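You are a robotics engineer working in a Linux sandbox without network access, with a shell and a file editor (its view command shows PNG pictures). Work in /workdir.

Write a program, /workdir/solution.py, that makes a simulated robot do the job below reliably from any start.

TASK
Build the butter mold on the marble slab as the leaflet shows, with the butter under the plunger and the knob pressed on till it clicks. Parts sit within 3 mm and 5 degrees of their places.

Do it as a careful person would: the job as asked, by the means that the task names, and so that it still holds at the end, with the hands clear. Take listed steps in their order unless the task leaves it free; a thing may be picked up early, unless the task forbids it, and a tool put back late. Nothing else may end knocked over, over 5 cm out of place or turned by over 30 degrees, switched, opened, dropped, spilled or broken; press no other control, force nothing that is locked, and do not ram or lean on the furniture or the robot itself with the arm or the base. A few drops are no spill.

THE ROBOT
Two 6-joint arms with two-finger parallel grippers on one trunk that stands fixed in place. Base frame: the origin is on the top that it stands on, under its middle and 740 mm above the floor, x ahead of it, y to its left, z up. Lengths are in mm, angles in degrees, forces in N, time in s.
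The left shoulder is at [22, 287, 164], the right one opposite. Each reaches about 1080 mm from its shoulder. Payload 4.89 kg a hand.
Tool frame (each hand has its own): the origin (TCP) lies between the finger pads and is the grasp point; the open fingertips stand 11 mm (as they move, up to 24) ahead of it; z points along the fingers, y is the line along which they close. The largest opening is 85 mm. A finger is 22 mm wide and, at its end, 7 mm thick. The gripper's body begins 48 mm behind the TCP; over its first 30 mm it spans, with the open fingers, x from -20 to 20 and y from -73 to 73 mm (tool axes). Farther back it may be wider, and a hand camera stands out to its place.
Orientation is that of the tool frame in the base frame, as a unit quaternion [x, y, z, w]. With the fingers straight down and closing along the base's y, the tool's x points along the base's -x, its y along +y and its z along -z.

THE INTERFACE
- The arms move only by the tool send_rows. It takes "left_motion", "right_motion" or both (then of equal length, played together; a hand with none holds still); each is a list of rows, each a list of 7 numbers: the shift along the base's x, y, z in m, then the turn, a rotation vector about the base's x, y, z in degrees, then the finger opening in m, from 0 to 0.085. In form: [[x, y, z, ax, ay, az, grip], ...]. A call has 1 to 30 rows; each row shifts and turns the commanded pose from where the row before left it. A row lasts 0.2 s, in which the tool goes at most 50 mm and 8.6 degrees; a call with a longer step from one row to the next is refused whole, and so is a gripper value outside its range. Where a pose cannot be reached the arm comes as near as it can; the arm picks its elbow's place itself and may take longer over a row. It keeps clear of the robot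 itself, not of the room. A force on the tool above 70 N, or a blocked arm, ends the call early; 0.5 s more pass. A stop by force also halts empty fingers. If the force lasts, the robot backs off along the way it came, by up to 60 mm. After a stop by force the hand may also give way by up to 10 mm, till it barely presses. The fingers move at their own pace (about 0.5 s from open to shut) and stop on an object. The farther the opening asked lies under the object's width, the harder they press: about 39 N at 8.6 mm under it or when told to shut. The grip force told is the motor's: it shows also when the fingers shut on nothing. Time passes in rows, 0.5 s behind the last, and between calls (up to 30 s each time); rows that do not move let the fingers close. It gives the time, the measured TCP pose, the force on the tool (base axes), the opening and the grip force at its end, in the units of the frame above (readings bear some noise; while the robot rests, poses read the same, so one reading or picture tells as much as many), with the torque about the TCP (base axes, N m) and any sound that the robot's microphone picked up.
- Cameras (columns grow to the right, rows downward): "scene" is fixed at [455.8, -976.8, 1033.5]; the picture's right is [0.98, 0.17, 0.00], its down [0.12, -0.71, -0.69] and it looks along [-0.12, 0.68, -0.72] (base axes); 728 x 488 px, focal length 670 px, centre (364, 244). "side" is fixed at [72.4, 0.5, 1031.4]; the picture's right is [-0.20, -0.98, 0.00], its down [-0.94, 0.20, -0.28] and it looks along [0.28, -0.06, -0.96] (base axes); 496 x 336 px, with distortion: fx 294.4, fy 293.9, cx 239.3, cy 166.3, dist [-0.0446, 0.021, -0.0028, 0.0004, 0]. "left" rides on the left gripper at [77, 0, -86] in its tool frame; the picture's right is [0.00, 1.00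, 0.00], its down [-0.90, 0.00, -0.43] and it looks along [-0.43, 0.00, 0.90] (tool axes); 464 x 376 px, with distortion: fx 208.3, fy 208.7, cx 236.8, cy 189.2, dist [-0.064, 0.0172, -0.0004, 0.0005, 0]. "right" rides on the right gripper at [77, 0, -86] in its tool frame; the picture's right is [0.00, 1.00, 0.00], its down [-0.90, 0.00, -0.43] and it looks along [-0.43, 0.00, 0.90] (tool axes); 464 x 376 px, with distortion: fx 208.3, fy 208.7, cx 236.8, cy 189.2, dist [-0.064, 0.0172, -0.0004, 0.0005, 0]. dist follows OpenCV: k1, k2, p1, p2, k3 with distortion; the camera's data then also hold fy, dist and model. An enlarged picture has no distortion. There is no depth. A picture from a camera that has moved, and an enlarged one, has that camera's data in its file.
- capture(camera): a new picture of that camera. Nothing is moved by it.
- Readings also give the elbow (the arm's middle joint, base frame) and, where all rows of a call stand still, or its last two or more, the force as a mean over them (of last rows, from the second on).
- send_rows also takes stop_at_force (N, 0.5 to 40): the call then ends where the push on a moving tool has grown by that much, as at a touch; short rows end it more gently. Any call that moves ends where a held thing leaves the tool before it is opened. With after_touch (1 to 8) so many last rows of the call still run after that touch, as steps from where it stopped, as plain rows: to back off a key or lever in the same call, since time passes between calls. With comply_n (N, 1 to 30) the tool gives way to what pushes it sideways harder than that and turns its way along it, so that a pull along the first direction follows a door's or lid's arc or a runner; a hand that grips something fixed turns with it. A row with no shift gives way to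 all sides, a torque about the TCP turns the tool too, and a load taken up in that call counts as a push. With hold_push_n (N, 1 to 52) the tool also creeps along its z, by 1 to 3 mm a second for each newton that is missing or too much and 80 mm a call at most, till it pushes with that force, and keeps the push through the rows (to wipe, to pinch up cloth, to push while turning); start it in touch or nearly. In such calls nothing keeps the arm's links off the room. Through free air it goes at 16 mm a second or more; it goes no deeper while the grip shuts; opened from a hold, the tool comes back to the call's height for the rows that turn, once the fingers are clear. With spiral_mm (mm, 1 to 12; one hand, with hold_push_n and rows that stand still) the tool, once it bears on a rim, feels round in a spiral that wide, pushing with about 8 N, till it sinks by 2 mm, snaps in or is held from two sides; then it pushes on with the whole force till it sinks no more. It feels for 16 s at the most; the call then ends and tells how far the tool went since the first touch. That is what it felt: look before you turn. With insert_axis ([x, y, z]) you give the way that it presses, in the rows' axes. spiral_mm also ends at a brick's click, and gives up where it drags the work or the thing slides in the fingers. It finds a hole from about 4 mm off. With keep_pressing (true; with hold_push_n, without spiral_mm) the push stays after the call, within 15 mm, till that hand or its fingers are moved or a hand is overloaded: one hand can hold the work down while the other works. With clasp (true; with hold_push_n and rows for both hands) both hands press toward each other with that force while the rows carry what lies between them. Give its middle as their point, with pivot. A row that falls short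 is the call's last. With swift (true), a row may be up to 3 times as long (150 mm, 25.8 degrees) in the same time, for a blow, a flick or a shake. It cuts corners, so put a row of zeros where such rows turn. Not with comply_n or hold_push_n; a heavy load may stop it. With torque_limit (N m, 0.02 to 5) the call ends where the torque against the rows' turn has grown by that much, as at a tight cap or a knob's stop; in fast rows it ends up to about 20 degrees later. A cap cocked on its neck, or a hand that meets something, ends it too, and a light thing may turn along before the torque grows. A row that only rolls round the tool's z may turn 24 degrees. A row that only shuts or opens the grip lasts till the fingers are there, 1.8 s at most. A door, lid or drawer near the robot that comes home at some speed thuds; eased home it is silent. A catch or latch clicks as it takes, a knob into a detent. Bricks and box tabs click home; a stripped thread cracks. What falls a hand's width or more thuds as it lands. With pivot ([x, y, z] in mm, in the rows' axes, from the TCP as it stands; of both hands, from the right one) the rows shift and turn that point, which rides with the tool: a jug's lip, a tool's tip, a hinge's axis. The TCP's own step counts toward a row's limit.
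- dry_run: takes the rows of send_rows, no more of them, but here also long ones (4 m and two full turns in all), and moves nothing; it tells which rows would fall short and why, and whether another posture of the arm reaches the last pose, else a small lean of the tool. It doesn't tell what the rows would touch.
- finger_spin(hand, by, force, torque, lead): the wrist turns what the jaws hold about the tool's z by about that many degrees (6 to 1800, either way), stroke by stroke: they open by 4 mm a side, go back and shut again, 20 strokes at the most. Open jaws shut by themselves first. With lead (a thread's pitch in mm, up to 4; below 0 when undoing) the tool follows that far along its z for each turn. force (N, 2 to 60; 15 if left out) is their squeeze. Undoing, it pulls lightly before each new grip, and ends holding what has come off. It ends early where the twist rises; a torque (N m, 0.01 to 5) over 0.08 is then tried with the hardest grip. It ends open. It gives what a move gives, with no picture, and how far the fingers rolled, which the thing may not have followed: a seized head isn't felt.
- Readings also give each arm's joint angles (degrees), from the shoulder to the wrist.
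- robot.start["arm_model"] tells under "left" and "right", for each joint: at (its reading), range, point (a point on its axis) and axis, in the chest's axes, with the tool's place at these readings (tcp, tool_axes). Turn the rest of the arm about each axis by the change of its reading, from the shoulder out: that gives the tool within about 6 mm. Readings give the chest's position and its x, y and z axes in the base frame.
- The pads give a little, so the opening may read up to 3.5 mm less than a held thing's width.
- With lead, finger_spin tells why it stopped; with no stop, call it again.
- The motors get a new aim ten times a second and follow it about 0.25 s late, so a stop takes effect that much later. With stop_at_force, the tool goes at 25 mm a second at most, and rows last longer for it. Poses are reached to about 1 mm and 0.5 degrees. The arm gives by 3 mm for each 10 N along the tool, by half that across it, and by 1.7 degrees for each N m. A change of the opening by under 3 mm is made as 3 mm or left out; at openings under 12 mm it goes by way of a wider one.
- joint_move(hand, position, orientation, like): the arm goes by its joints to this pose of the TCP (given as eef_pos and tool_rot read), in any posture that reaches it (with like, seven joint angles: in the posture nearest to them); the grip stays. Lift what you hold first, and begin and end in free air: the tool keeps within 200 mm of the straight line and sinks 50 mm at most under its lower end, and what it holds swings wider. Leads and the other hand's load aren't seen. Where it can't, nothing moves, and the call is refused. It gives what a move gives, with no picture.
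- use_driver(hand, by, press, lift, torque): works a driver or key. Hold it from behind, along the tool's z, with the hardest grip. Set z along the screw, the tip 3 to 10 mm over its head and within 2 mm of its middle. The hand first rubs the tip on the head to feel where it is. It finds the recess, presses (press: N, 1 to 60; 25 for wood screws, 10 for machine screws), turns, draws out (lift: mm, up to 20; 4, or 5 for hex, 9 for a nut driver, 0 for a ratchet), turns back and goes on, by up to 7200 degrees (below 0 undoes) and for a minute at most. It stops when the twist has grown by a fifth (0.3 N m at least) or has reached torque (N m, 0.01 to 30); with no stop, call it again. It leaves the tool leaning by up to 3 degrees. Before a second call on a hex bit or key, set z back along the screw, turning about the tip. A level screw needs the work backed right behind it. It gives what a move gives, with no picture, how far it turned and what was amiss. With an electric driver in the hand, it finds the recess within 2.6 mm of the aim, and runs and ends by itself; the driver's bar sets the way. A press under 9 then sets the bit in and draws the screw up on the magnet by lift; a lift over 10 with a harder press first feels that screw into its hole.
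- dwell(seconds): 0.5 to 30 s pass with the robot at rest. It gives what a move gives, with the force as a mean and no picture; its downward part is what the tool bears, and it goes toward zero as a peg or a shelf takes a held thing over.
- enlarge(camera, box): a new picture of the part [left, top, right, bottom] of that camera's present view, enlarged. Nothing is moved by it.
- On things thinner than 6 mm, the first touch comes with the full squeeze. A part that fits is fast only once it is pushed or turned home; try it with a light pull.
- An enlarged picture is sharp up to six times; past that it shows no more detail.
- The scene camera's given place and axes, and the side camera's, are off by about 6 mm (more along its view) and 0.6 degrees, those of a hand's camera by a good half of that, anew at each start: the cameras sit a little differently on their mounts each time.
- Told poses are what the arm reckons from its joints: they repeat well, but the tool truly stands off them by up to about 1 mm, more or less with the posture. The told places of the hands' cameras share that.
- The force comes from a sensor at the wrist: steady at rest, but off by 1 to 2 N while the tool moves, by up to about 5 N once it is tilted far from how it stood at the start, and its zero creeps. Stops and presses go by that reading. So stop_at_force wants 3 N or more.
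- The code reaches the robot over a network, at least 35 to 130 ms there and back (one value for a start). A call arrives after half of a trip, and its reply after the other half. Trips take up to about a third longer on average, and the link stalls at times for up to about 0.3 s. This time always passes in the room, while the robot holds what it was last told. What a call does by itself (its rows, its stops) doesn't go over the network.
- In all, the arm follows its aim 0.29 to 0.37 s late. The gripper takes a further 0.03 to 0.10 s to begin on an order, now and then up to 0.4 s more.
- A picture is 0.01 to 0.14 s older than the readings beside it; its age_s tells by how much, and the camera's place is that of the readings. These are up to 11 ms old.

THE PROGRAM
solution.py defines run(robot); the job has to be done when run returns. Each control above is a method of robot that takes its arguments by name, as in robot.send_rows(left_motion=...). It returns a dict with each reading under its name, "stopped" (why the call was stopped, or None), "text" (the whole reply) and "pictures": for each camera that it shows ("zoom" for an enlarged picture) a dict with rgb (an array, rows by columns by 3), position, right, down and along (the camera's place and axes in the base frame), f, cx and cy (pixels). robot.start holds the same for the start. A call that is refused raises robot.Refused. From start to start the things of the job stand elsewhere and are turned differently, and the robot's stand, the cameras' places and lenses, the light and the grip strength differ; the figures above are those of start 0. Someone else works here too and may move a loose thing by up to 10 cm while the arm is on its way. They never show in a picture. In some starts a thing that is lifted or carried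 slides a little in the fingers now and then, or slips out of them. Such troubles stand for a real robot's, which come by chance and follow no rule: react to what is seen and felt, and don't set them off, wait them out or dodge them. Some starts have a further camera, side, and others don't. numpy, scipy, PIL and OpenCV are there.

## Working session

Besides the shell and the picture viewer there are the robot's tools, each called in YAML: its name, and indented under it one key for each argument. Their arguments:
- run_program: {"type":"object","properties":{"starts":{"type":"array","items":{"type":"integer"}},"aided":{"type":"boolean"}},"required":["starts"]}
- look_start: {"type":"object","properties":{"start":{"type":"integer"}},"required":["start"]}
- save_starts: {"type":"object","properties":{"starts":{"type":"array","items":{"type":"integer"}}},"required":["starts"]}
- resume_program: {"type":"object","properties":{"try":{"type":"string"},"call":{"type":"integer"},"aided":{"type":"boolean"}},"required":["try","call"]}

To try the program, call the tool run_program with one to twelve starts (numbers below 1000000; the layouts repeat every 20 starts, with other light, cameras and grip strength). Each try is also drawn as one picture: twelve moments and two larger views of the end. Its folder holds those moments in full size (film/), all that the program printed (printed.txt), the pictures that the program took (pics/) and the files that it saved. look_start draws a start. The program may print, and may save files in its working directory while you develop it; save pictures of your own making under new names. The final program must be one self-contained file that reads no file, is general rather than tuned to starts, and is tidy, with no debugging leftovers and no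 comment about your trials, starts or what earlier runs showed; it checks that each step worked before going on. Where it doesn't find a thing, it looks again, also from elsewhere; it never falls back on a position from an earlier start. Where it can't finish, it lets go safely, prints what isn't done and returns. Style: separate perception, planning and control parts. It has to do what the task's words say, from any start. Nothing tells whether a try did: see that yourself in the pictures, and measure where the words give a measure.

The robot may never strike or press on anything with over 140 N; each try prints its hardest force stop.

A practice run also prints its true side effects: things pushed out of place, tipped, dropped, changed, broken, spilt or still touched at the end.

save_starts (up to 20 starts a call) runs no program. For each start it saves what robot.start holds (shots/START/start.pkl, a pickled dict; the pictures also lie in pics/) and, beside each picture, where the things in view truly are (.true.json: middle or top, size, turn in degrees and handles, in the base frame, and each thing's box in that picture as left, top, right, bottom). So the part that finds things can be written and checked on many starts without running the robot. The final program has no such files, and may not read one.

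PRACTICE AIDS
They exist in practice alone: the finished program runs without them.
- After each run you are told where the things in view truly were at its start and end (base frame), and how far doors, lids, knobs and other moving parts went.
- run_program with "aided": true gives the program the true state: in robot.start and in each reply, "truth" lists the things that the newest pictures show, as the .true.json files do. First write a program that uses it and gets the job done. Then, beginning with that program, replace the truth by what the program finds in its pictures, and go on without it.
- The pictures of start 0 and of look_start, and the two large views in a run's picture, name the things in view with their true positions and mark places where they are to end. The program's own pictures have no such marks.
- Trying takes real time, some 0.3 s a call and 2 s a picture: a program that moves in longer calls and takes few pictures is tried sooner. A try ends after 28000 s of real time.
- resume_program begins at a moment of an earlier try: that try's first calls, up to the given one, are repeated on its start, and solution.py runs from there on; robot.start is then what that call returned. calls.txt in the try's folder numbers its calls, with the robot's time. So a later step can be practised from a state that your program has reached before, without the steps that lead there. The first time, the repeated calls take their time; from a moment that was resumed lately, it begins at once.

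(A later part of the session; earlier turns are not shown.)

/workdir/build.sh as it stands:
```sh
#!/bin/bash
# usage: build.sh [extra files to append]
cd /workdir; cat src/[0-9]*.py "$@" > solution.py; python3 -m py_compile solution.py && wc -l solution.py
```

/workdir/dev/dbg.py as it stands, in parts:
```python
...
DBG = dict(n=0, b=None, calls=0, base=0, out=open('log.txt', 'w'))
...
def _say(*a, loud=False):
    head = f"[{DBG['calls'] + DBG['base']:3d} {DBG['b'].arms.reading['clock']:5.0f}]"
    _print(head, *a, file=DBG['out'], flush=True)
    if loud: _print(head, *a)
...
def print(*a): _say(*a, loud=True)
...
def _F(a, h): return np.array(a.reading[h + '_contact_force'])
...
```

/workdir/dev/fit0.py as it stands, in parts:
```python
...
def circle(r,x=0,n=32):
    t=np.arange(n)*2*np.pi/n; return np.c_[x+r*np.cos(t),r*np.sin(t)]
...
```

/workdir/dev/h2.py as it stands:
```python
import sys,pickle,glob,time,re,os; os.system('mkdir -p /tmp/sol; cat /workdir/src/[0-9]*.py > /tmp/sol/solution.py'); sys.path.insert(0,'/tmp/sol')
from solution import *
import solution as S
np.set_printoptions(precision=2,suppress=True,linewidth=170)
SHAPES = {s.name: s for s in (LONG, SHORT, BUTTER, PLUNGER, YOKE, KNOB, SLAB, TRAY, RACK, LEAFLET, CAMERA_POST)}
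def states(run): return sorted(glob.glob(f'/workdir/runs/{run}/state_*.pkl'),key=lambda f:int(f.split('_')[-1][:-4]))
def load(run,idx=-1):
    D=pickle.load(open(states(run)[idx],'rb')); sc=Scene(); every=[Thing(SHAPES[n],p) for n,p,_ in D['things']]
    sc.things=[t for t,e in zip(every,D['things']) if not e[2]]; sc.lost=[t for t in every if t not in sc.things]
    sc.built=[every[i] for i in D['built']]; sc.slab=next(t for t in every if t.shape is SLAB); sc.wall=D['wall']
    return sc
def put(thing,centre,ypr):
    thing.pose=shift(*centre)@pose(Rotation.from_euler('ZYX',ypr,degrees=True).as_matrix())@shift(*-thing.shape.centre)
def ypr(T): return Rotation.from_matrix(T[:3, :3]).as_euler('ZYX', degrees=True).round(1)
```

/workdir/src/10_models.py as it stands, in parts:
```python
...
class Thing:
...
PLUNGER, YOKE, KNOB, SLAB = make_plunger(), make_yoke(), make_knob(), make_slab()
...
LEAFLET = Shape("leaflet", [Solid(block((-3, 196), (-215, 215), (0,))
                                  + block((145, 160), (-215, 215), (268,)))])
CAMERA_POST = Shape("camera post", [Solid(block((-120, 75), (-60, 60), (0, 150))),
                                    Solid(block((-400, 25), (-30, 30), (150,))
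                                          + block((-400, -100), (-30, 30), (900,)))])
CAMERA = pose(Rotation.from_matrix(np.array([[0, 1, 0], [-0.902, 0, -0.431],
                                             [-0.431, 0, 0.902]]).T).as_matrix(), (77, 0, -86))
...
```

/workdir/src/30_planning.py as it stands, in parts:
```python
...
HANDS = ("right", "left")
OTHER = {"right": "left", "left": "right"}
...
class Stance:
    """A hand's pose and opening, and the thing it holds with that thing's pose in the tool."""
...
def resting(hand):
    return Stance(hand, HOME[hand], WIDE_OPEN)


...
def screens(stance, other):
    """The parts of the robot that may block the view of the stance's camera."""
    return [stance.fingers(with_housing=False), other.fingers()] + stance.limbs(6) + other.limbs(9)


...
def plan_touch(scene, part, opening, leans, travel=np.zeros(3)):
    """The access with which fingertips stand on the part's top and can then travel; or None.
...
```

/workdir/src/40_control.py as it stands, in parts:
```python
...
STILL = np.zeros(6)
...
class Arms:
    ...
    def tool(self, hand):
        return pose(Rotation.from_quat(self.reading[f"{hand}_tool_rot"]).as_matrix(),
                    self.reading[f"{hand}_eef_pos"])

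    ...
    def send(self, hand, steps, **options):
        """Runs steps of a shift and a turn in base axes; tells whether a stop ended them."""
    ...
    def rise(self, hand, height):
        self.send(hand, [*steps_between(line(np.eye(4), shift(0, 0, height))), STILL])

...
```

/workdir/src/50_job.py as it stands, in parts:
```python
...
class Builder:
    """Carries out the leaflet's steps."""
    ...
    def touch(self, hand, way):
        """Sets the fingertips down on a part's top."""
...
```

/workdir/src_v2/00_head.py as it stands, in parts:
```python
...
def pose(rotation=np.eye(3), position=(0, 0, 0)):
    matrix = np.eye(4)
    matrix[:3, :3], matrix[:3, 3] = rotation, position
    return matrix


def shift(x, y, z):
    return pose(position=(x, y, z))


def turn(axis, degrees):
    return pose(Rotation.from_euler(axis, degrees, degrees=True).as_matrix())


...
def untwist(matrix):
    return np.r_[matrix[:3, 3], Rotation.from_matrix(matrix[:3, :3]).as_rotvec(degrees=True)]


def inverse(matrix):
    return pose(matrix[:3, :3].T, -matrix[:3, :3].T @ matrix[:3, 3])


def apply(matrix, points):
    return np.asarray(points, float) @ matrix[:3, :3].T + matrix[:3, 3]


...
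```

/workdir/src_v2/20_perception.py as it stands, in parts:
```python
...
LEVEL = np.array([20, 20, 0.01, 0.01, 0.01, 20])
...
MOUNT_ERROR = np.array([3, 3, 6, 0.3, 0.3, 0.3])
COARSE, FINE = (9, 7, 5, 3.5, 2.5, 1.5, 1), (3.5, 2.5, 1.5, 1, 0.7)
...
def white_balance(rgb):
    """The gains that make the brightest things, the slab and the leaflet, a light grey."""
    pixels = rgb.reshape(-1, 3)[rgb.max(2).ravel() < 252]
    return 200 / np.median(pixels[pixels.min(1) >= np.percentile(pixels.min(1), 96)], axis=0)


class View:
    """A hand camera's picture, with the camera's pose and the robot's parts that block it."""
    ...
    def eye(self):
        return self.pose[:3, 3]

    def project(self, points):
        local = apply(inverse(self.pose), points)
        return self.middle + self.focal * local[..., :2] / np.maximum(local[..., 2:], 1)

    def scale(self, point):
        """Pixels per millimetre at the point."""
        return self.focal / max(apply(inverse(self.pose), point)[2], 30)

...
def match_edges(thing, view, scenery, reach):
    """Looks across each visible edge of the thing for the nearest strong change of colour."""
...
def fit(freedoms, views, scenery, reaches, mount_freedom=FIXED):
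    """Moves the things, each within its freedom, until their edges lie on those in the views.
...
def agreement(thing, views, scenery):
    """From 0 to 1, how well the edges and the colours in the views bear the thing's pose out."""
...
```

View /tmp/m.png

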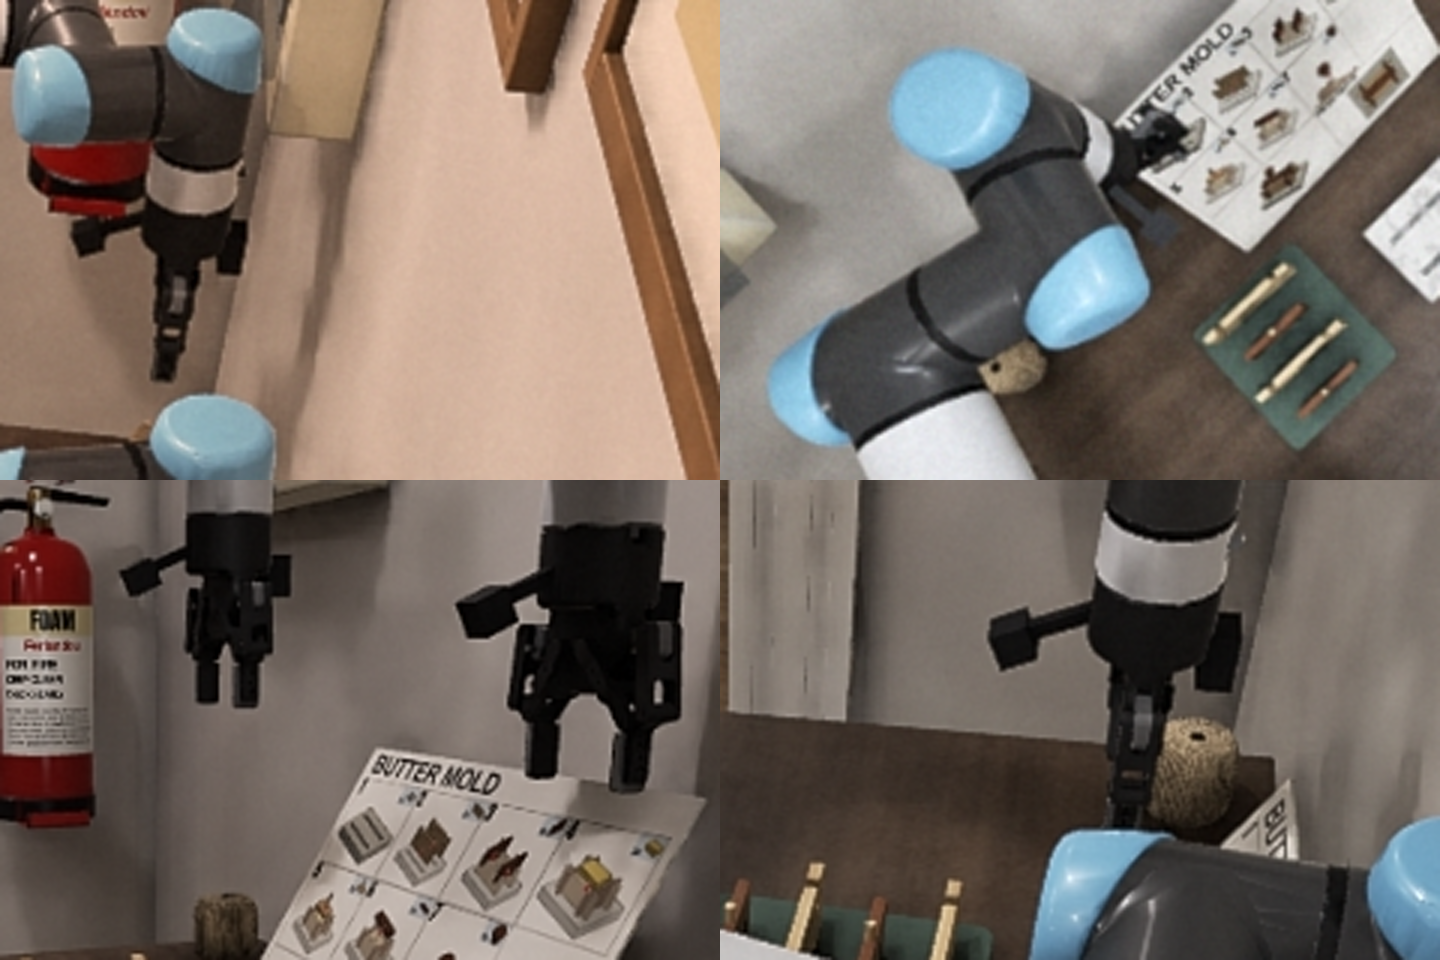

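```bash
cd /workdir; for r in runs/019_start4* runs/025_start5*; do echo $r $(grep -h -E "push|heard" $r/log.txt | sed -E 's/.*(push [a-z]+ [0-9]+) \{\} \[[^]]* ([0-9.]+) *\] F \[.* ([-0-9.]+) *\].*/\1 z\2 F\3;/; s/.*(heard: [a-z]+).*/\1;/' | tr '\n' ' '); done; cat > solution.py <<'E'
def run(robot):
    robot.dwell(seconds=1)
E
```

```text
runs/019_start40
runs/019_start41
runs/019_start42 push right 14 z173.3 F14.3; heard: snap; push right 22 z174.2 F21.4;
runs/019_start43
runs/019_start44 heard: snap; push left 14 z174.7 F15.;
runs/019_start45 heard: thud;
runs/019_start46 heard: snap; push left 14 z175.1 F12.2;
runs/019_start47
runs/019_start48
runs/019_start49
runs/025_start50 heard: snap; push left 14 z174.4 F12.5;
runs/025_start51 push right 14 z172.3 F13.4; heard: snap; push right 22 z170.5 F23.8;
runs/025_start52 heard: snap;
runs/025_start53 push left 14 z172.9 F13.3; heard: snap; push left 22 z174. F22.2;
runs/025_start54 heard: snap; push left 14 z175. F14.4;
runs/025_start55 heard: thud; push right 14 z173.3 F14.; heard: snap; push right 22 z173.8 F21.9;
runs/025_start56
runs/025_start57 push left 14 z172.4 F14.5; heard: snap; push left 22 z173. F20.8;
runs/025_start58 heard: snap; push left 14 z174.3 F16.5;
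runs/025_start59 heard: snap;
```

resume_program:
  try: "025_start51"
  call: 341

```text
start 51: the program ran to its end; ended at 768 s after 1 calls; force stops 0; side effects: none; picture: runs/028_start51/film.png
truly, at the start (base frame, mm): marble slab middle [342.0, 41.0, 14.0], turned -87.0 degrees; long mold board middle [441.0, 314.0, 38.0], turned -87.0 degrees; short mold board middle [387.0, 312.0, 42.0], turned -87.0 degrees; long mold board middle [333.0, 309.0, 38.0], turned -87.0 degrees; short mold board middle [279.0, 306.0, 42.0], turned -87.0 degrees; cold butter block middle [430.0, -231.0, 23.0], turned -171.0 degrees; butter plunger middle [421.0, -370.0, 40.0], turned -126.0 degrees; mold yoke middle [171.0, -230.0, 6.0], turned -48.0 degrees; plunger knob middle [339.0, -118.0, 18.0], turned -71.0 degrees; butter mold leaflet middle [603.0, -27.0, 133.0], turned -91.0 degrees; green rack board middle [360.0, 310.0, 10.0], turned -87.0 degrees; green parts board middle [346.0, -245.0, 9.0], turned -90.0 degrees; ball of twine middle [626.0, 560.0, 35.0], turned -160.0 degrees
truly, at the end (base frame, mm): marble slab middle [341.0, 41.0, 14.0], turned -87.0 degrees; long mold board middle [310.0, 39.0, 50.0], turned 93.0 degrees; short mold board middle [338.0, 90.0, 62.0], turned -177.0 degrees; long mold board middle [373.0, 42.0, 50.0], turned 93.0 degrees; short mold board middle [344.0, -10.0, 62.0], turned -177.0 degrees; cold butter block middle [341.0, 41.0, 43.0], turned -87.0 degrees; butter plunger middle [342.0, 41.0, 92.0], turned -87.0 degrees; mold yoke middle [341.0, 40.0, 86.0], turned -86.0 degrees; plunger knob middle [342.0, 41.0, 134.0], turned -57.0 degrees; green rack board middle [358.0, 310.0,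 10.0], turned -87.0 degrees; butter mold leaflet middle [603.0, -27.0, 133.0], turned -91.0 degrees; green parts board middle [346.0, -245.0, 9.0], turned -90.0 degrees; ball of twine middle [626.0, 560.0, 35.0], turned -160.0 degrees
```

```bash
cd /workdir; cat res.sh; cat > dev/exp10.py <<'E'

def _press(self):
    arms = self.arms
    hand, way = plan_touch(self.scene, self.scene.built[-1], 0, (0,))
    self.touch(hand, way)
    _say('touch', arms.tool(hand)[2, 3], _F(arms, hand), loud=True)
    for i in range(N_STEPS):
        arms.send(hand, [np.r_[0, 0, -STEP, 0, 0, 0]] + [STILL] * 2)
        T = {t['name']: t for t in DBG.get('truth') or []}
        _say(i, round(arms.tool(hand)[2, 3], 2), _F(arms, hand), arms.clicked, loud=True)
        if arms.clicked and STOP: break
    arms.rise(hand, 35)
N_STEPS, STEP, STOP = 30, 0.5, True
Builder.press_knob = _press
E
./res.sh 025_start51 341 dev/exp10.py
```

```text
#!/bin/bash
# usage: res.sh RUN CALL [extras]: build a debug program that resumes from the saved state
cd /workdir; f=runs/$1/state_$2.pkl; shift; shift
python3 -c "print('\nRESUME =', repr(open('$f','rb').read()))" > /tmp/resume.py
./build.sh /tmp/resume.py dev/dbg.py "$@"
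2267 solution.py
```

resume_program:
  try: "025_start51"
  call: 341

```text
start 51: the program ran to its end; ended at 833 s after 40 calls; force stops 0; side effects: mold butter broken; picture: runs/029_start51/film.png
truly, at the start (base frame, mm): marble slab middle [342.0, 41.0, 14.0], turned -87.0 degrees; long mold board middle [441.0, 314.0, 38.0], turned -87.0 degrees; short mold board middle [387.0, 312.0, 42.0], turned -87.0 degrees; long mold board middle [333.0, 309.0, 38.0], turned -87.0 degrees; short mold board middle [279.0, 306.0, 42.0], turned -87.0 degrees; cold butter block middle [430.0, -231.0, 23.0], turned -171.0 degrees; butter plunger middle [421.0, -370.0, 40.0], turned -126.0 degrees; mold yoke middle [171.0, -230.0, 6.0], turned -48.0 degrees; plunger knob middle [339.0, -118.0, 18.0], turned -71.0 degrees; butter mold leaflet middle [603.0, -27.0, 133.0], turned -91.0 degrees; green rack board middle [360.0, 310.0, 10.0], turned -87.0 degrees; green parts board middle [346.0, -245.0, 9.0], turned -90.0 degrees; ball of twine middle [626.0, 560.0, 35.0], turned -160.0 degrees
truly, at the end (base frame, mm): marble slab middle [341.0, 41.0, 14.0], turned -87.0 degrees; long mold board middle [310.0, 39.0, 50.0], turned 93.0 degrees; short mold board middle [339.0, 91.0, 62.0], turned -177.0 degrees; long mold board middle [374.0, 42.0, 50.0], turned 93.0 degrees; short mold board middle [345.0, -10.0, 62.0], turned -177.0 degrees; butter plunger middle [343.0, 42.0, 88.0], turned -87.0 degrees; mold yoke middle [342.0, 41.0, 86.0], turned -87.0 degrees; plunger knob middle [343.0, 42.0, 131.0], turned -57.0 degrees; green parts board middle [346.0, -245.0, 9.0], turned -90.0 degrees; green rack board middle [358.0, 310.0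, 10.0], turned -87.0 degrees
[348   786] touch 175.4 [-1.4  0.6  1.2]
[349   787] 0 175.4 [-1.4  0.5  1.4] False
[350   788] 1 175.4 [-1.2  0.6  2.9] False
[351   790] 2 175.4 [-1.2  0.7  3.1] False
[352   791] 3 174.8 [-1.3  0.5  3.2] False
[353   792] 4 174.3 [-1.8  0.2  4.2] False
[354   794] 5 174.3 [-1.5  0.2  4. ] False
[355   795] 6 173.9 [-1.6  0.3  4.8] False
[356   796] 7 173.6 [-1.   0.3  6.4] False
[357   798] 8 173.6 [-1.2  0.3  6.2] False
[358   799] 9 173.5 [-1.5 -0.2  7.1] False
[359   800] 10 173.3 [-1.1  0.   8.9] False
[360   802] 11 173.3 [-1.1  0.   8.5] False
[361   803] 12 173.3 [-1.1  0.   8.8] False
[362   804] 13 173.0 [-2.3 -0.8 11.1] False
[363   806] 14 173.0 [-1.1 -0.2 11.8] False
[364   807] 15 173.0 [-1.2  0.  12.1] False
[365   808] 16 172.8 [-1.1 -0.7 13.7] False
[366   810] 17 172.9 [-1.7  0.2 14. ] False
[367   811] 18 172.1 [-1.1 -0.6 14.9] False
[368   812] 19 172.1 [-1.2 -0.3 15.1] False
[369   814] 20 171.6 [-1.4 -0.8 15.9] False
[370   815] 21 171.6 [-1.2 -0.9 15.7] False
[371   816] 22 171.0 [-1.3  0.  16.8] False
[372   817] 23 171.0 [-1.3 -0.3 16.7] False
[373   819] 24 170.6 [-1.1 -1.3 17.5] False
[374   820] 25 170.6 [-1.1 -1.1 17.5] False
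[375   821] 26 169.7 [-1.6 -0.2 18.7] False
[376   823] 27 169.7 [-1.2 -0.2 18.6] False
[377   824] 28 169.4 [-0.4 -0.3 19. ] False
[378   825] 29 169.1 [-1.3 -0.3 19.9] False
[381   832] END built 8
```

```bash
cd /workdir; for s in 50 53 55 57; do ls runs/025_start$s/state_* | sed 's/.*state_//; s/.pkl//' | sort -n | tail -1; grep -E "DRAG|level|STATE [5-8]" runs/025_start$s/log.txt | cut -c1-110; done; sed -i 's/N_STEPS, STEP, STOP = .*/N_STEPS, STEP, STOP = 24, 1.0, False/' dev/exp10.py; ./res.sh 025_start53 $(ls runs/025_start53/state_* | sed 's/.*state_//; s/.pkl//' | sort -n | tail -1) dev/exp10.py
```

```text
332
[228   471]   level butter [-0.43 -2.8   0.   -0.    0.   -0.02] 
[237   491] DRAG butter [245.99  16.65  43.  ] 1 [-2.73  0.77 -0.  ]
[241   501]   level butter [-0.77  1.09  0.   -0.    0.    0.26] 
[241   501] STATE 5 built
[270   565] STATE 6 built
[302   652] STATE 7 built
[332   722] STATE 8 built
304
[214   439]   level butter [ 0.06 -1.01  0.   -0.    0.   -1.35] 
[214   439] STATE 5 built
[242   500] STATE 6 built
[273   572] STATE 7 built
[304   636] STATE 8 built
360
[249   518]   level butter [ 0.14  2.3   0.   -0.    0.   -0.02] 
[258   538] DRAG butter [267.18 -34.69  43.  ] 1 [-2.24  0.57 -0.  ]
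[262   549]   level butter [ 0.07  1.68  0.   -0.    0.   -0.09] 
[271   568] DRAG butter [267.79 -35.11  43.  ] 1 [-1.64  0.39 -0.  ]
[275   578]   level butter [-0.11  1.48  0.   -0.    0.    0.08] 
[275   578] STATE 5 built
[301   632] STATE 6 built
[330   705] STATE 7 built
[360   772] STATE 8 built
329
[224   474]   level butter [ 0.58 -0.6   0.   -0.    0.   -2.53] 
[224   474] STATE 5 built
[250   532] STATE 6 built
[280   608] STATE 7 built
[329   746] STATE 8 built
2267 solution.py
```

resume_program:
  try: "025_start53"
  call: 304

```text
start 53: the program ran to its end; ended at 691 s after 34 calls; force stops 0; side effects: none; picture: runs/030_start53/film.png
truly, at the start (base frame, mm): marble slab middle [257.0, 45.0, 14.0], turned -77.0 degrees; long mold board middle [359.0, 347.0, 38.0], turned -85.0 degrees; short mold board middle [305.0, 343.0, 42.0], turned -85.0 degrees; long mold board middle [251.0, 338.0, 38.0], turned -85.0 degrees; short mold board middle [197.0, 334.0, 42.0], turned -85.0 degrees; cold butter block middle [401.0, -247.0, 23.0], turned 157.0 degrees; butter plunger middle [297.0, -320.0, 40.0], turned -76.0 degrees; mold yoke middle [136.0, -188.0, 11.0], turned 146.0 degrees; plunger knob middle [304.0, -189.0, 26.0], turned 29.0 degrees; butter mold leaflet middle [540.0, 35.0, 133.0], turned -93.0 degrees; ball of twine middle [576.0, 610.0, 35.0], turned -160.0 degrees; green parts board middle [296.0, -195.0, 9.0], turned -90.0 degrees; green rack board middle [278.0, 341.0, 10.0], turned -85.0 degrees; notebook middle [531.0, -450.0, 7.0], turned -86.0 degrees
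truly, at the end (base frame, mm): marble slab middle [257.0, 45.0, 14.0], turned -77.0 degrees; long mold board middle [226.0, 38.0, 50.0], turned 103.0 degrees; short mold board middle [247.0, 93.0, 62.0], turned -168.0 degrees; long mold board middle [289.0, 52.0, 50.0], turned -77.0 degrees; short mold board middle [269.0, -4.0, 62.0], turned -167.0 degrees; cold butter block middle [257.0, 44.0, 42.0], turned -79.0 degrees; butter plunger middle [258.0, 45.0, 90.0], turned -77.0 degrees; mold yoke middle [259.0, 44.0, 86.0], turned 103.0 degrees; plunger knob middle [258.0, 45.0, 132.0], turned 73.0 degrees; green rack board middle [277.0, 340.0, 10.0], turned -85.0 degrees; green parts board middle [296.0, -195.0, 9.0], turned -90.0 degrees
[311   653] touch 176.3 [0.4 0.7 0.1]
[312   654] 0 176.3 [0.5 0.7 1.7] False
[313   656] 1 175.4 [0.3 0.9 2.8] False
[314   657] 2 175.0 [0.4 0.9 3.5] False
[315   658] 3 174.4 [0.2 1.  6. ] False
[316   660] 4 174.3 [-0.2  0.   6.6] False
[317   661] 5 173.9 [0.3 0.7 9.6] False
[318   662] 6 173.7 [-0.7  0.7 11.6] False
[319   664] 7 173.5 [-0.3  0.7 13.8] False
[320   665] 8 173.5 [-0.2  0.9 13.4] False
[321   666] 9 172.8 [ 0.3  0.9 14.7] False
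[322   667] 10 172.1 [ 0.   1.2 15.3] False
[323   669] 11 173.2 [-0.9  2.9 22.2] True
[324   670] 12 173.3 [-1.   2.7 23.5] True
[325   671] 13 173.3 [-1.5  0.8 24.3] True
[326   672] 14 173.3 [-1.6  1.1 28.3] True
[327   674] 15 173.2 [-0.7  2.3 30.5] True
[328   675] 16 173.2 [ 0.2  1.8 32.7] True
[329   676] 17 173.1 [ 0.2  2.1 35.1] True
[330   678] 18 173.1 [-0.8  2.1 37.7] True
[331   679] 19 173.1 [-0.5  2.8 40.1] True
[332   680] 20 173.0 [-0.9  3.4 42.7] True
[333   682] 21 173.1 [-1.3  3.8 45.3] True
[334   683] 22 173.1 [-1.6  4.2 47.9] True
[335   684] 23 173.1 [-2.   5.1 50.4] True
[338   691] END built 8
```

```bash
cd /workdir; cat > dev/exp11.py <<'E'

def _press(self):
    arms = self.arms
    hand, way = plan_touch(self.scene, self.scene.built[-1], 0, (0,))
    self.touch(hand, way)
    _say('touch', arms.tool(hand)[2, 3], arms.aims[hand][2, 3], _F(arms, hand), loud=True)
    if UPBY: arms.send(hand, [np.r_[0, 0, UPBY, 0, 0, 0]] + [STILL] * 2)
    arms.send(hand, [np.r_[0, 0, -DEPTH - UPBY, 0, 0, 0]] + [STILL] * 2)
    _say(round(arms.tool(hand)[2, 3], 2), _F(arms, hand), arms.clicked, loud=True)
    arms.rise(hand, 35)
DEPTH, UPBY = 17, 0
Builder.press_knob = _press
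E
./res.sh 025_start51 341 dev/exp11.py
```

```text
2265 solution.py
```

resume_program:
  try: "025_start51"
  call: 341

```text
start 51: the program ran to its end; ended at 795 s after 11 calls; force stops 0; side effects: none; picture: runs/031_start51/film.png
truly, at the start (base frame, mm): marble slab middle [342.0, 41.0, 14.0], turned -87.0 degrees; long mold board middle [441.0, 314.0, 38.0], turned -87.0 degrees; short mold board middle [387.0, 312.0, 42.0], turned -87.0 degrees; long mold board middle [333.0, 309.0, 38.0], turned -87.0 degrees; short mold board middle [279.0, 306.0, 42.0], turned -87.0 degrees; cold butter block middle [430.0, -231.0, 23.0], turned -171.0 degrees; butter plunger middle [421.0, -370.0, 40.0], turned -126.0 degrees; mold yoke middle [171.0, -230.0, 6.0], turned -48.0 degrees; plunger knob middle [339.0, -118.0, 18.0], turned -71.0 degrees; butter mold leaflet middle [603.0, -27.0, 133.0], turned -91.0 degrees; green rack board middle [360.0, 310.0, 10.0], turned -87.0 degrees; green parts board middle [346.0, -245.0, 9.0], turned -90.0 degrees; ball of twine middle [626.0, 560.0, 35.0], turned -160.0 degrees
truly, at the end (base frame, mm): marble slab middle [341.0, 41.0, 14.0], turned -87.0 degrees; long mold board middle [310.0, 39.0, 50.0], turned 93.0 degrees; short mold board middle [339.0, 91.0, 62.0], turned -177.0 degrees; long mold board middle [373.0, 42.0, 50.0], turned 93.0 degrees; short mold board middle [344.0, -10.0, 62.0], turned -177.0 degrees; butter plunger middle [342.0, 42.0, 92.0], turned -87.0 degrees; mold yoke middle [342.0, 41.0, 86.0], turned -87.0 degrees; plunger knob middle [342.0, 42.0, 133.0], turned -57.0 degrees; green parts board middle [346.0, -245.0, 9.0], turned -90.0 degrees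; green rack board middle [358.0, 310.0, 10.0], turned -87.0 degrees
[348   786] touch 175.3 175.29912221933324 [-1.4  0.5  0.9]
[349   787] 173.7 [-3.6 -4.  35.7] True
[352   794] END built 8
```

```bash
cd /workdir; sed -i 's/    arms.send(hand, \[np.r_\[0, 0, -DEPTH - UPBY, 0, 0, 0\]\] + \[STILL\] \* 2)/    arms.send(hand, [np.r_[0, 0, -DEPTH \/ ROWS, 0, 0, 0]] * ROWS + [STILL, np.r_[0, 0, DEPTH + 10, 0, 0, 0], STILL])/; s/^DEPTH, UPBY = .*/DEPTH, UPBY, ROWS = 17, 0, 3/' dev/exp11.py; ./res.sh 025_start51 341 dev/exp11.py
```

```text
2265 solution.py
```

resume_program:
  try: "025_start51"
  call: 341

```text
start 51: the program ran to its end; ended at 795 s after 11 calls; force stops 0; side effects: none; picture: runs/032_start51/film.png
truly, at the start (base frame, mm): marble slab middle [342.0, 41.0, 14.0], turned -87.0 degrees; long mold board middle [441.0, 314.0, 38.0], turned -87.0 degrees; short mold board middle [387.0, 312.0, 42.0], turned -87.0 degrees; long mold board middle [333.0, 309.0, 38.0], turned -87.0 degrees; short mold board middle [279.0, 306.0, 42.0], turned -87.0 degrees; cold butter block middle [430.0, -231.0, 23.0], turned -171.0 degrees; butter plunger middle [421.0, -370.0, 40.0], turned -126.0 degrees; mold yoke middle [171.0, -230.0, 6.0], turned -48.0 degrees; plunger knob middle [339.0, -118.0, 18.0], turned -71.0 degrees; butter mold leaflet middle [603.0, -27.0, 133.0], turned -91.0 degrees; green rack board middle [360.0, 310.0, 10.0], turned -87.0 degrees; green parts board middle [346.0, -245.0, 9.0], turned -90.0 degrees; ball of twine middle [626.0, 560.0, 35.0], turned -160.0 degrees
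truly, at the end (base frame, mm): marble slab middle [341.0, 41.0, 14.0], turned -87.0 degrees; long mold board middle [310.0, 39.0, 50.0], turned 93.0 degrees; short mold board middle [338.0, 90.0, 62.0], turned -177.0 degrees; long mold board middle [373.0, 42.0, 50.0], turned 93.0 degrees; short mold board middle [344.0, -10.0, 62.0], turned -177.0 degrees; butter plunger middle [342.0, 41.0, 90.0], turned -87.0 degrees; mold yoke middle [342.0, 40.0, 86.0], turned -86.0 degrees; plunger knob middle [342.0, 41.0, 132.0], turned -57.0 degrees; green parts board middle [346.0, -245.0, 9.0], turned -90.0 degrees; green rack board middle [358.0, 310.0, 10.0], turned -87.0 degrees
[348   786] touch 175.2 175.17944204052728 [-0.9  0.4  1.3]
[349   788] 184.9 [-1.2  0.5 -0.2] True
[352   795] END built 8
```

```bash
cd /workdir/dev; cat > h3.py <<'E'
from h2 import *
import json
def pic(run,n):
    J=json.load(open(f'/workdir/runs/{run}/pics/{n:03d}_zoom.json')); J['rgb']=cv2.imread(f'/workdir/runs/{run}/pics/{n:03d}_zoom.png')[...,::-1].copy(); J['n']=n
    axes=np.array([J['right'],J['down'],J['along']]).T
    J['pose']=pose(Rotation.from_matrix(axes).as_matrix(),J['position'])
    return J
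def pics(run): return sorted(int(os.path.basename(f)[:-9]) for f in glob.glob(f'/workdir/runs/{run}/pics/*_zoom.png'))
def truth(start):
    T=[]
    for c in ('scene','side','left','right'):
        f=f'/workdir/shots/{start}/pics/000_{c}.true.json'
        if os.path.exists(f): T+=json.load(open(f))['things']
    return T
def true_slab(start):
    t=next(t for t in truth(start) if t['name']=='marble slab'); return shift(*t['centre'][:2],0)@turn('z',t['yaw'])
def overlay(v,things,scenery):
    im=np.clip(v.rgb*1.2,0,255).astype(np.uint8)
    for t in things:
        m=match_edges(t,v,scenery,1.0)
        if m is None: continue
        good=(m.weights>.3)&(abs(m.offsets)<max(.7,1/v.scale(t.centre)))
        for p,g in zip(v.project(apply(t.pose,m.marks)),good): cv2.circle(im,tuple(p.round().astype(int).tolist()),0,(0,255,255) if g else (255,0,255),2)
    return cv2.copyMakeBorder(im,0,max(0,384-im.shape[0]),0,max(0,464-im.shape[1]),0)[:384,:464]
def montage(ims,cols,out='/tmp/m.png'):
    h=max(i.shape[0] for i in ims); w=max(i.shape[1] for i in ims); M=np.zeros((h*((len(ims)+cols-1)//cols),w*cols,3),np.uint8)
    for n,i in enumerate(ims): M[n//cols*h:n//cols*h+i.shape[0],n%cols*w:n%cols*w+i.shape[1]]=i
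    cv2.imwrite(out,M[...,::-1])
E
cat > t17.py <<'E'
from h3 import *
run='025_start56'
for n in pics(run)[:18]:
    J=pic(run,n); print(n,J['position'],round(J['f']),np.round(J['along'],2),J['rgb'].shape)
E
python3 t17.py; grep -h "fit slab" ../runs/019_start4*/log.txt | cut -c1-80
```

```text
6 [224.2, -249.2, 435.8] 196 [ 0.43 -0.   -0.9 ] (380, 464, 3)
7 [223.0, 330.3, 435.3] 196 [ 0.43 -0.   -0.9 ] (380, 464, 3)
8 [223.0, 330.3, 435.3] 196 [ 0.43 -0.   -0.9 ] (380, 464, 3)
9 [223.0, 330.3, 435.3] 462 [ 0.43 -0.   -0.9 ] (380, 464, 3)
10 [224.2, -249.2, 435.8] 513 [ 0.43 -0.   -0.9 ] (380, 464, 3)
13 [113.8, 22.8, 255.8] 356 [ 0.7   0.15 -0.7 ] (380, 464, 3)
16 [288.7, 116.7, 230.8] 302 [-0.13 -0.65 -0.75] (380, 464, 3)
18 [292.3, -82.3, 248.1] 310 [-0.35  0.01 -0.94] (380, 464, 3)
21 [273.6, 21.9, 232.7] 262 [-0.08 -0.43 -0.9 ] (380, 464, 3)
23 [223.1, 330.3, 435.3] 196 [ 0.43 -0.   -0.9 ] (380, 464, 3)
24 [223.1, 330.3, 435.3] 462 [ 0.43 -0.   -0.9 ] (380, 464, 3)
25 [223.1, 330.3, 435.3] 512 [ 0.43 -0.   -0.9 ] (380, 464, 3)
28 [113.8, 22.4, 257.1] 356 [ 0.7  -0.15 -0.7 ] (380, 464, 3)
31 [288.6, 117.2, 231.0] 303 [-0.13 -0.66 -0.74] (380, 464, 3)
34 [292.0, -79.8, 249.3] 329 [-0.39  0.5  -0.77] (380, 464, 3)
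36 [273.3, 22.0, 232.1] 278 [-0.34 -0.15 -0.93] (380, 464, 3)
40 [221.7, 330.4, 434.0] 196 [ 0.43  0.   -0.9 ] (380, 464, 3)
41 [221.7, 330.3, 434.0] 705 [ 0.43  0.   -0.9 ] (380, 464, 3)
[  8     8]   fit slab 0.85 [312.9 -55.9  14. ] [87.8 -0.  -0. ] # 1 0.5s spot
[ 20    32]   fit slab 0.85 [312.9 -55.8  14. ] [87.8 -0.  -0. ] # 2 0.5s spot
[  8     9]   fit slab 0.64 [279.2  49.2  14. ] [83.1 -0.   0. ] # 1 0.5s spot
[ 20    33]   fit slab 0.65 [279.2  49.2  14. ] [83.1 -0.   0. ] # 2 0.5s spot
[  8     8]   fit slab 0.94 [252.3  95.3  14. ] [91.2 -0.   0. ] # 1 0.5s spot
[ 20    33]   fit slab 0.94 [252.3  95.3  14. ] [91.2 -0.   0. ] # 2 0.6s spot
[  8     8]   fit slab 0.85 [311.6  25.2  14. ] [102.2   0.   -0. ] # 1 0.5s spo
[ 20    31]   fit slab 0.85 [311.6  25.3  14. ] [102.1   0.   -0. ] # 2 0.5s spo
[  8     9]   fit slab 0.72 [261.4  59.9  14. ] [85.8  0.   0. ] # 1 0.5s spot
[ 20    34]   fit slab 0.72 [261.3  59.9  14. ] [85.8  0.   0. ] # 2 0.5s spot
[  8     9]   fit slab 0.88 [320.9  57.8  14. ] [96.8  0.  -0. ] # 1 0.5s spot
[ 20    35]   fit slab 0.87 [320.9  57.8  14. ] [96.8  0.  -0. ] # 2 0.4s spot
[  8     8]   fit slab 0.89 [283.   89.1  14. ] [94.6  0.  -0. ] # 1 0.6s spot
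[ 20    34]   fit slab 0.91 [283.1  89.   14. ] [94.6  0.  -0. ] # 2 0.5s spot
[  8     9]   fit slab 0.85 [253.6  12.8  14. ] [72.3  0.   0. ] # 1 0.6s spot
[ 20    33]   fit slab 0.86 [253.7  12.7  14. ] [72.3  0.   0. ] # 2 0.6s spot
[  8     9]   fit slab 0.73 [267.   73.4  14. ] [84.5 -0.   0. ] # 1 0.5s spot
[ 20    34]   fit slab 0.72 [267.   73.3  14. ] [84.5 -0.   0. ] # 2 0.5s spot
[  8     9]   fit slab 0.76 [322.6 110.7  14. ] [95.9 -0.  -0. ] # 1 0.5s spot
[ 20    36]   fit slab 0.96 [321.7 119.   14. ] [95.9  0.  -0. ] # 2 0.4s spot
```

```bash
cd /workdir/dev; cat > t18.py <<'E'
from h3 import *
def groups(run):
    P=[pic(run,n) for n in pics(run)[:30]]
    f0=P[0]['f']; wide=[i for i,J in enumerate(P) if abs(J['f']-P[1]['f'])<.5 and J['position'][2]>420 and J['position'][1]>0]
    # wide: 1 (leaflet), 2 (first find), second find, first part
    out={}
    for hand,(a,b) in zip(HANDS,((wide[1],wide[2]),(wide[2],wide[3]))):
        seg=P[a+1:b]; k=max(i for i,J in enumerate(seg) if J['position'][2]>425)
        out[hand]=(P[a],seg[:k],seg[k:])
    return dict(right=white_balance(P[0]['rgb']),left=white_balance(P[1]['rgb'])),out
def view(J,hand,gains,mount=np.eye(4)):
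    return View(J,gains[hand],mount,screens(Stance(hand,J['pose']@inverse(CAMERA),85),resting(OTHER[hand])))
RUNS=[f'019_start{s}' for s in range(40,50)]+[f'025_start{s}' for s in range(50,60)]
if __name__=='__main__':
  for run in RUNS[int(sys.argv[1])::2]:
    start=int(run[-2:]); gains,G=groups(run); sc=load(run,0); things=[t for t in sc.things if t.shape in (LEAFLET,CAMERA_POST)]
    L=[l for l in open(f'../runs/{run}/log.txt') if 'fit slab' in l]; c=np.array(re.findall(r'\[([^]]*)\]',L[0])[1].split(),float); yaw=float(re.findall(r'\[([^]]*)\]',L[0])[2].split()[0])
    T=true_slab(start); print(run,'final',(sc.slab.centre-T[:3,3])[:2],end=' ')
    for hand in HANDS:
        views=[view(J,hand,gains) for J in G[hand][2]]
        slab=Thing(SLAB,shift(c[0],c[1],0)@turn('z',yaw)); ch=fit({slab:LEVEL},views,things,(14,12,*COARSE,1),MOUNT_ERROR)
        print('|',hand,len(views),round(agreement(slab,views,things),2),(slab.centre-T[:3,3])[:2],untwist(ch).round(1),end=' ')
    print()
E
export OMP_NUM_THREADS=1; python3 t18.py 0 > /tmp/a & python3 t18.py 1 >/tmp/b; wait; sort /tmp/a /tmp/b
```

```text
019_start41 final [ 0.49 -0.34] | right 5 0.86 [0.38 0.27] [ 1.8  1.8  0.5  0.2 -0.2 -0. ] | left 5 0.8 [ 0.49 -0.35] [ 0.4  0.1 -4.5 -0.2  0.1 -0.3] 
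019_start43 final [ 0.11 -0.17] | right 5 0.86 [-0.72  0.26] [-2.4 -3.6 11.1  0.2 -0.2  0.2] | left 5 0.89 [ 0.11 -0.17] [-0.1  1.3  5.5  0.1 -0.1 -0.1] 
019_start45 final [-0.49 -0.35] | right 5 0.88 [ 0.64 -0.13] [ 1.9  1.3 -6.1  0.   0.2  0.2] | left 5 0.85 [-0.49 -0.34] [ 1.6  2.1  1.8 -0.1  0.1 -0.1] 
019_start47 final [-0.15  0.33] | right 5 0.91 [-0.35  0.58] [-2.  -0.1  0.5 -0.1 -0.1 -0.1] | left 5 0.87 [-0.15  0.33] [ 2.9 -0.9 -0.3 -0.3  0.2  0. ] 
019_start49 final [-0.85  0.74] | right 5 0.89 [-0.73  0.46] [ 0.5 -1.9  2.8  0.2 -0.1  0.1] | left 5 0.9 [-0.85  0.74] [-0.7 -1.3  0.2  0.1  0.1  0. ] 
025_start51 final [-1.08 -0.45] | right 5 0.88 [-1.12 -1.44] [ 4.1  0.4 -3.8  0.1 -0.5 -0.3] | left 5 0.87 [-1.08 -0.45] [ 3.2  2.1 -1.2 -0.   0.1 -0.2] 
025_start53 final [1.02 0.08] | right 5 0.85 [ 0.36 -0.14] [-2.   0.9 -8.4  0.1  0.3  0.1] | left 5 0.84 [1.02 0.08] [-2.5  1.9  2.4 -0.  -0.1  0.1] 
025_start55 final [ 0.65 -0.02] | right 5 0.89 [-0.09  0.6 ] [ 0.4  1.5  2.9  0.3 -0.  -0. ] | left 5 0.88 [ 0.65 -0.02] [-1.4 -1.1 -0.9  0.3 -0.4  0.1] 
025_start57 final [ 0.48 -0.14] | right 5 0.83 [0.12 0.21] [-2.3  4.2 -0.5  0.2 -0.2 -0.2] | left 5 0.85 [ 0.48 -0.14] [-2.2  3.2 -3.8  0.3 -0.3  0.2] 
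025_start59 final [ 0.18 -0.03] | right 5 0.9 [-0.23  0.38] [ 0.6  1.7  6.8 -0.  -0.1  0.1] | left 5 0.87 [ 0.18 -0.03] [-2.   1.2  0.3 -0.2 -0.2 -0.2] Traceback (most recent call last):
  File "/workdir/dev/t18.py", line 1, in <module>
    from h3 import *
  File "/workdir/dev/h3.py", line 1, in <module>
    from h2 import *
  File "/workdir/dev/h2.py", line 4, in <module>
    np.set_printoptions(precision=2,suppress=True,linewidth=170)
    ^^
NameError: name 'np' is not defined
```

```bash
cd /workdir/dev; sed -i "s#os.system('mkdir -p /tmp/sol; cat /workdir/src/\[0-9\]\*.py > /tmp/sol/solution.py'); sys.path.insert(0,'/tmp/sol')#_d=f'/tmp/sol{os.getpid()}'; os.system(f'mkdir -p {_d}; cat /workdir/src/[0-9]*.py > {_d}/solution.py'); sys.path.insert(0,_d)#" h2.py; head -2 h2.py; export OMP_NUM_THREADS=1; python3 t18.py 0
```

```text
import sys,pickle,glob,time,re,os; _d=f'/tmp/sol{os.getpid()}'; os.system(f'mkdir -p {_d}; cat /workdir/src/[0-9]*.py > {_d}/solution.py'); sys.path.insert(0,_d)
from solution import *
019_start40 final [ 0.16 -0.29] | right 5 0.91 [-0.05 -0.62] [-0.6  2.6  0.9  0.5  0.1 -0.2] | left 5 0.9 [ 0.16 -0.28] [-0.4  4.5  2.6  0.1 -0.3 -0.1] 
019_start42 final [-0.19  0.15] | right 5 0.88 [0.62 0.22] [-2.2 -0.7  2.2  0.   0.  -0. ] | left 5 0.89 [-0.19  0.15] [-0.2 -0.3  2.6 -0.  -0.2 -0.3] 
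019_start44 final [-0.84 -0.24] | right 5 0.89 [-0.08  0.37] [-3.   1.4 -2.   0.1 -0.   0. ] | left 5 0.85 [-0.84 -0.24] [ 2.8  2.  -4.1  0.4 -0.3 -0.1] 
019_start46 final [ 0.4  -1.31] | right 5 0.88 [ 1.1  -0.34] [-3.3 -2.2 -2.   0.   0.1  0.2] | left 5 0.86 [ 0.39 -1.31] [-2.4  0.7  4.7 -0.2  0.1 -0. ] 
019_start48 final [-0.05  0.25] | right 5 0.88 [-0.64  0.42] [ 0.2 -1.7 -3.5  0.3 -0.1 -0.1] | left 5 0.89 [-0.05  0.25] [-0.5  0.3  0.4 -0.1  0.1 -0.2] 
025_start50 final [-0.64  0.62] | right 5 0.89 [-0.69  0.73] [-2.4 -0.3  4.9  0.1  0.2 -0.1] | left 5 0.85 [-0.64  0.62] [-3.4  0.5 -4.2 -0.1 -0.1  0.1] 
025_start52 final [0.44 0.09] | right 5 0.88 [0.78 0.23] [-1.5 -0.6  0.2  0.  -0.3 -0.3] | left 5 0.87 [0.44 0.1 ] [-0.4  0.1  5.6  0.1  0.  -0.2] 
025_start54 final [-0.36  0.85] | right 5 0.89 [-0.68  0.34] [ 3.1 -0.8  5.6 -0.3 -0.3  0.1] | left 5 0.87 [-0.36  0.85] [ 1.2  2.  -3.  -0.3  0.  -0.1] 
025_start56 final [-0.61 -8.39] | right 5 0.76 [-2.54 -3.52] [-0.8 -0.  -6.1 -0.1  0.2  0.1] | left 5 0.67 [-0.58 -8.29] [ 1.3  0.2  2.4 -0.   0.6 -0.2] 
025_start58 final [0.07 0.45] | right 5 0.87 [0.16 1.12] [ 2.2 -0.4  3.8  0.  -0.2  0.2] | left 5 0.88 [0.07 0.45] [-2.5  1.4  5.1  0.  -0.1 -0.2] 
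```

```bash
cd /workdir; for s in 50 52 53 54 55 57 58 59; do echo == $s; grep -B4 -A1 -E "Trying again|gone" runs/025_start$s/log.txt | grep -v "was stopped\|>> send_rows stopped in row . (left hand): the arm was bl" | cut -c1-150; done
```

```text
== 50
[120   223] STATE 2 built
[126   237] plan_pick ('left', 'short board', array([270., 258.,  51.]), 'lean', 5, 'open', 30, '', 'handovers', 0, 'seat lean', 0) 0.3s
[131   250]   fit short board 0.51 [270.3 259.3  40.9] [96.4 -0.2  0.1] # 32 1.5s locate
[131   250]   fit short board 0.51 [270.3 259.3  40.9] [96.4 -0.2  0.1] # 33 1.5s locate
[131   250] Trying again: the short board does not lie where it was seen.
[136   258]   fit short board 0.71 [272.8 258.   39.8] [96.2  2.3 -5.6] # 34 0.7s spot
== 52
[151   316]   feel left stop left [-0.1  -0.3  -2.47] F [ 0.  -0.7 -0.1] 
[152   317]   fingers left 30 gap 30.0 N 0.0
[155   319]   measure short board 0.71 off [ 0.18  0.44 -0.05  0.5   0.01 -0.27] # 37 1.4s 
[155   319] STATE 3 built
[159   329] gone ['butter'] # 38
[162   329]   fit butter 0.89 [ 371.3 -119.6   21.5] [94.  -0.5  1.4] # 39 0.4s spot
--
[273   583]   fit yoke 0.87 [ 202.8 -262.8   14.2] [21.2 -0.2 -0. ] # 59 0.1s confirm_unmoved
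[274   588]   feel right free left [ 0.19 -0.07 -0.1 ] F [ 0.3  0.6 -0.4] 
[275   589]   fingers right 26 gap 36.1 N 34.0
[276   589]       >> send_rows stopped in row 8 (right hand): the held thing left the tool; the commanded pose is now the measured one []
[277   592] Trying again: the yoke slipped out of the fingers.
[281   599] gone ['knob'] # 60
[284   599]   fit yoke 0.90 [ 203.1 -264.7   12.6] [21.   0.8 -3.5] # 61 0.4s spot
== 53
[269   569]   feel right stop left [-0.13 -0.35 -2.91] F [ 0.4 -1.   1. ] 
[270   571]   fingers right 56 gap 56.4 N 0.1
[273   572]   measure yoke 0.89 off [ 0.48 -0.27  0.21 -0.01 -0.11 -0.05] # 55 1.2s 
[273   572] STATE 7 built
[278   590] gone ['knob'] # 56
[281   590]   fit knob 0.93 [ 250.8 -205.9   24.1] [-0.2 -0.3 -1.6] # 57 0.5s spot
== 54
[282   602]   fit yoke 0.94 [ 151.7 -200.1   11.7] [69.8 -2.7 -6.3] # 55 0.1s confirm_unmoved
[283   607]   feel right free left [-0.81 -0.14 -0.23] F [1.  0.3 0.6] 
[284   609]   fingers right 26 gap 26.4 N 0.1
[285   610]   fingers right 56 gap 56.3 N 0.1
[286   612] Trying again: the fingers did not close on the yoke.
[289   616] gone ['yoke'] # 56
[292   616]   fit yoke 0.84 [ 105.4 -136.1   11.8] [11.3 -1.7 -0.3] # 57 0.4s spot
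== 55
[158   304]   fit short board 0.73 [212.4 210.3  41.5] [93.5  0.1  0. ] # 39 0.4s confirm_unmoved
[159   308]   feel left free left [-0.39  0.85 -0.24] F [ 0.  -0.6 -0.3] 
[160   309]   fingers left 0 gap 10.1 N 43.4
[162   312]       >> send_rows stopped in row 12 (left hand): the held thing left the tool; the commanded pose is now the measured one ['heard: thud']
[163   316] Trying again: the short board slipped out of the fingers.
[169   321]   fit short board 0.31 [245.9 119.8  58. ] [-46.3  86.8 154.4] # 40 1.0s spot
== 57
[302   687]   fingers left 28 gap 37.2 N 28.5
[303   689]   fingers right 58 gap 58.3 N 0.1
[306   697] HANDOVER done
[310   708]   measure knob 0.80 off [ 3.95  2.45 42.36  5.96 -5.12 -0.  ] # 62 0.9s 
[310   708] Trying again: the knob has slid in the fingers.
[315   722]   measure knob 0.94 off [-1.88 -3.51 43.34 -6.01  5.5  -0.  ] # 63 0.9s 
[315   722] Trying again: the knob has slid in the fingers.
[320   735]   measure knob 0.94 off [-1.04 -0.26 41.65 -0.36 -0.01  0.  ] # 64 0.9s 
== 58
[ 94   132]   measure long board 0.93 off [-0.4   0.66 -0.27  0.67 -0.03 -0.18] # 30 0.5s 
[ 94   132] STATE 1 built
[103   151]   fit long board 0.23 [ 445.6 -245.8   10. ] [-62.1  -0.1  80.5] # 31 0.9s locate
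[103   151]   fit long board 0.21 [ 460.1 -272.9    9.5] [-61.9   0.5  80.6] # 32 0.7s locate
[103   151] Trying again: the long board does not lie where it was seen.
[108   158]   fit long board 0.92 [440.5 370.8  36.6] [83.5 -0.   0.6] # 33 0.6s spot
[109   158]   fit long board 0.94 [ 453.8 -278.    11. ] [-62.    2.4  90.7] # 34 0.1s spot
[113   168]   fit long board 0.24 [ 445.8 -245.6    9.8] [-62.1  -0.2  80.6] # 35 0.8s locate
[113   168]   fit long board 0.21 [ 460.1 -272.5    9.5] [-62.    0.2  80.6] # 36 0.8s locate
[113   168] Trying again: the long board does not lie where it was seen.
[118   175]   fit long board 0.93 [440.5 370.9  36.6] [83.5 -0.   0.6] # 37 0.7s spot
[119   175]   fit long board 0.94 [ 453.9 -278.3   11. ] [-62.    2.3  90.7] # 38 0.1s spot
[123   185]   fit long board 0.17 [ 454.4 -276.1   11.9] [-61.8   2.   90. ] # 39 0.7s locate
[123   185]   fit long board 0.17 [ 454.4 -276.1   11.9] [-61.8   2.   90. ] # 40 0.8s locate
[123   185] Trying again: the long board does not lie where it was seen.
[128   194]   fit long board 0.94 [440.4 370.9  36.6] [83.6 -0.1  0.5] # 41 0.6s spot
--
[269   508]   level butter [ 0.34 -0.22  0.    0.    0.   -2.73] 
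[269   508] STATE 5 built
[276   520]   fit plunger 0.31 [ 144.2 -542.9   22.9] [177.4  -0.8 112. ] # 67 1.1s locate
[276   520]   fit plunger 0.31 [ 144.2 -542.9   22.9] [177.4  -0.8 112. ] # 68 1.1s locate
[276   520] Trying again: the plunger does not lie where it was seen.
[281   528]   fit plunger 0.51 [ 141.5 -572.8   23.9] [  0.6  -1.  138.5] # 69 0.7s spot
== 59
[ 35    43]   fit slab 0.73 [260.   70.8  14. ] [78.5 -0.  -0. ] # 1 0.6s spot
--
[146   269]   feel left stop left [-0.1   0.   -2.14] F [0.9 1.  2. ] 
[147   270]   fingers left 30 gap 29.9 N 0.1
[150   272]   measure long board 0.94 off [ 0.61 -0.32  0.    0.1  -0.09 -0.  ] # 31 0.6s 
[150   272] STATE 2 built
[155   286] gone ['short board'] # 32
[157   286]   fit short board 0.83 [220.4 331.1  39.8] [97.5 -0.5  0.2] # 33 0.6s spot
```

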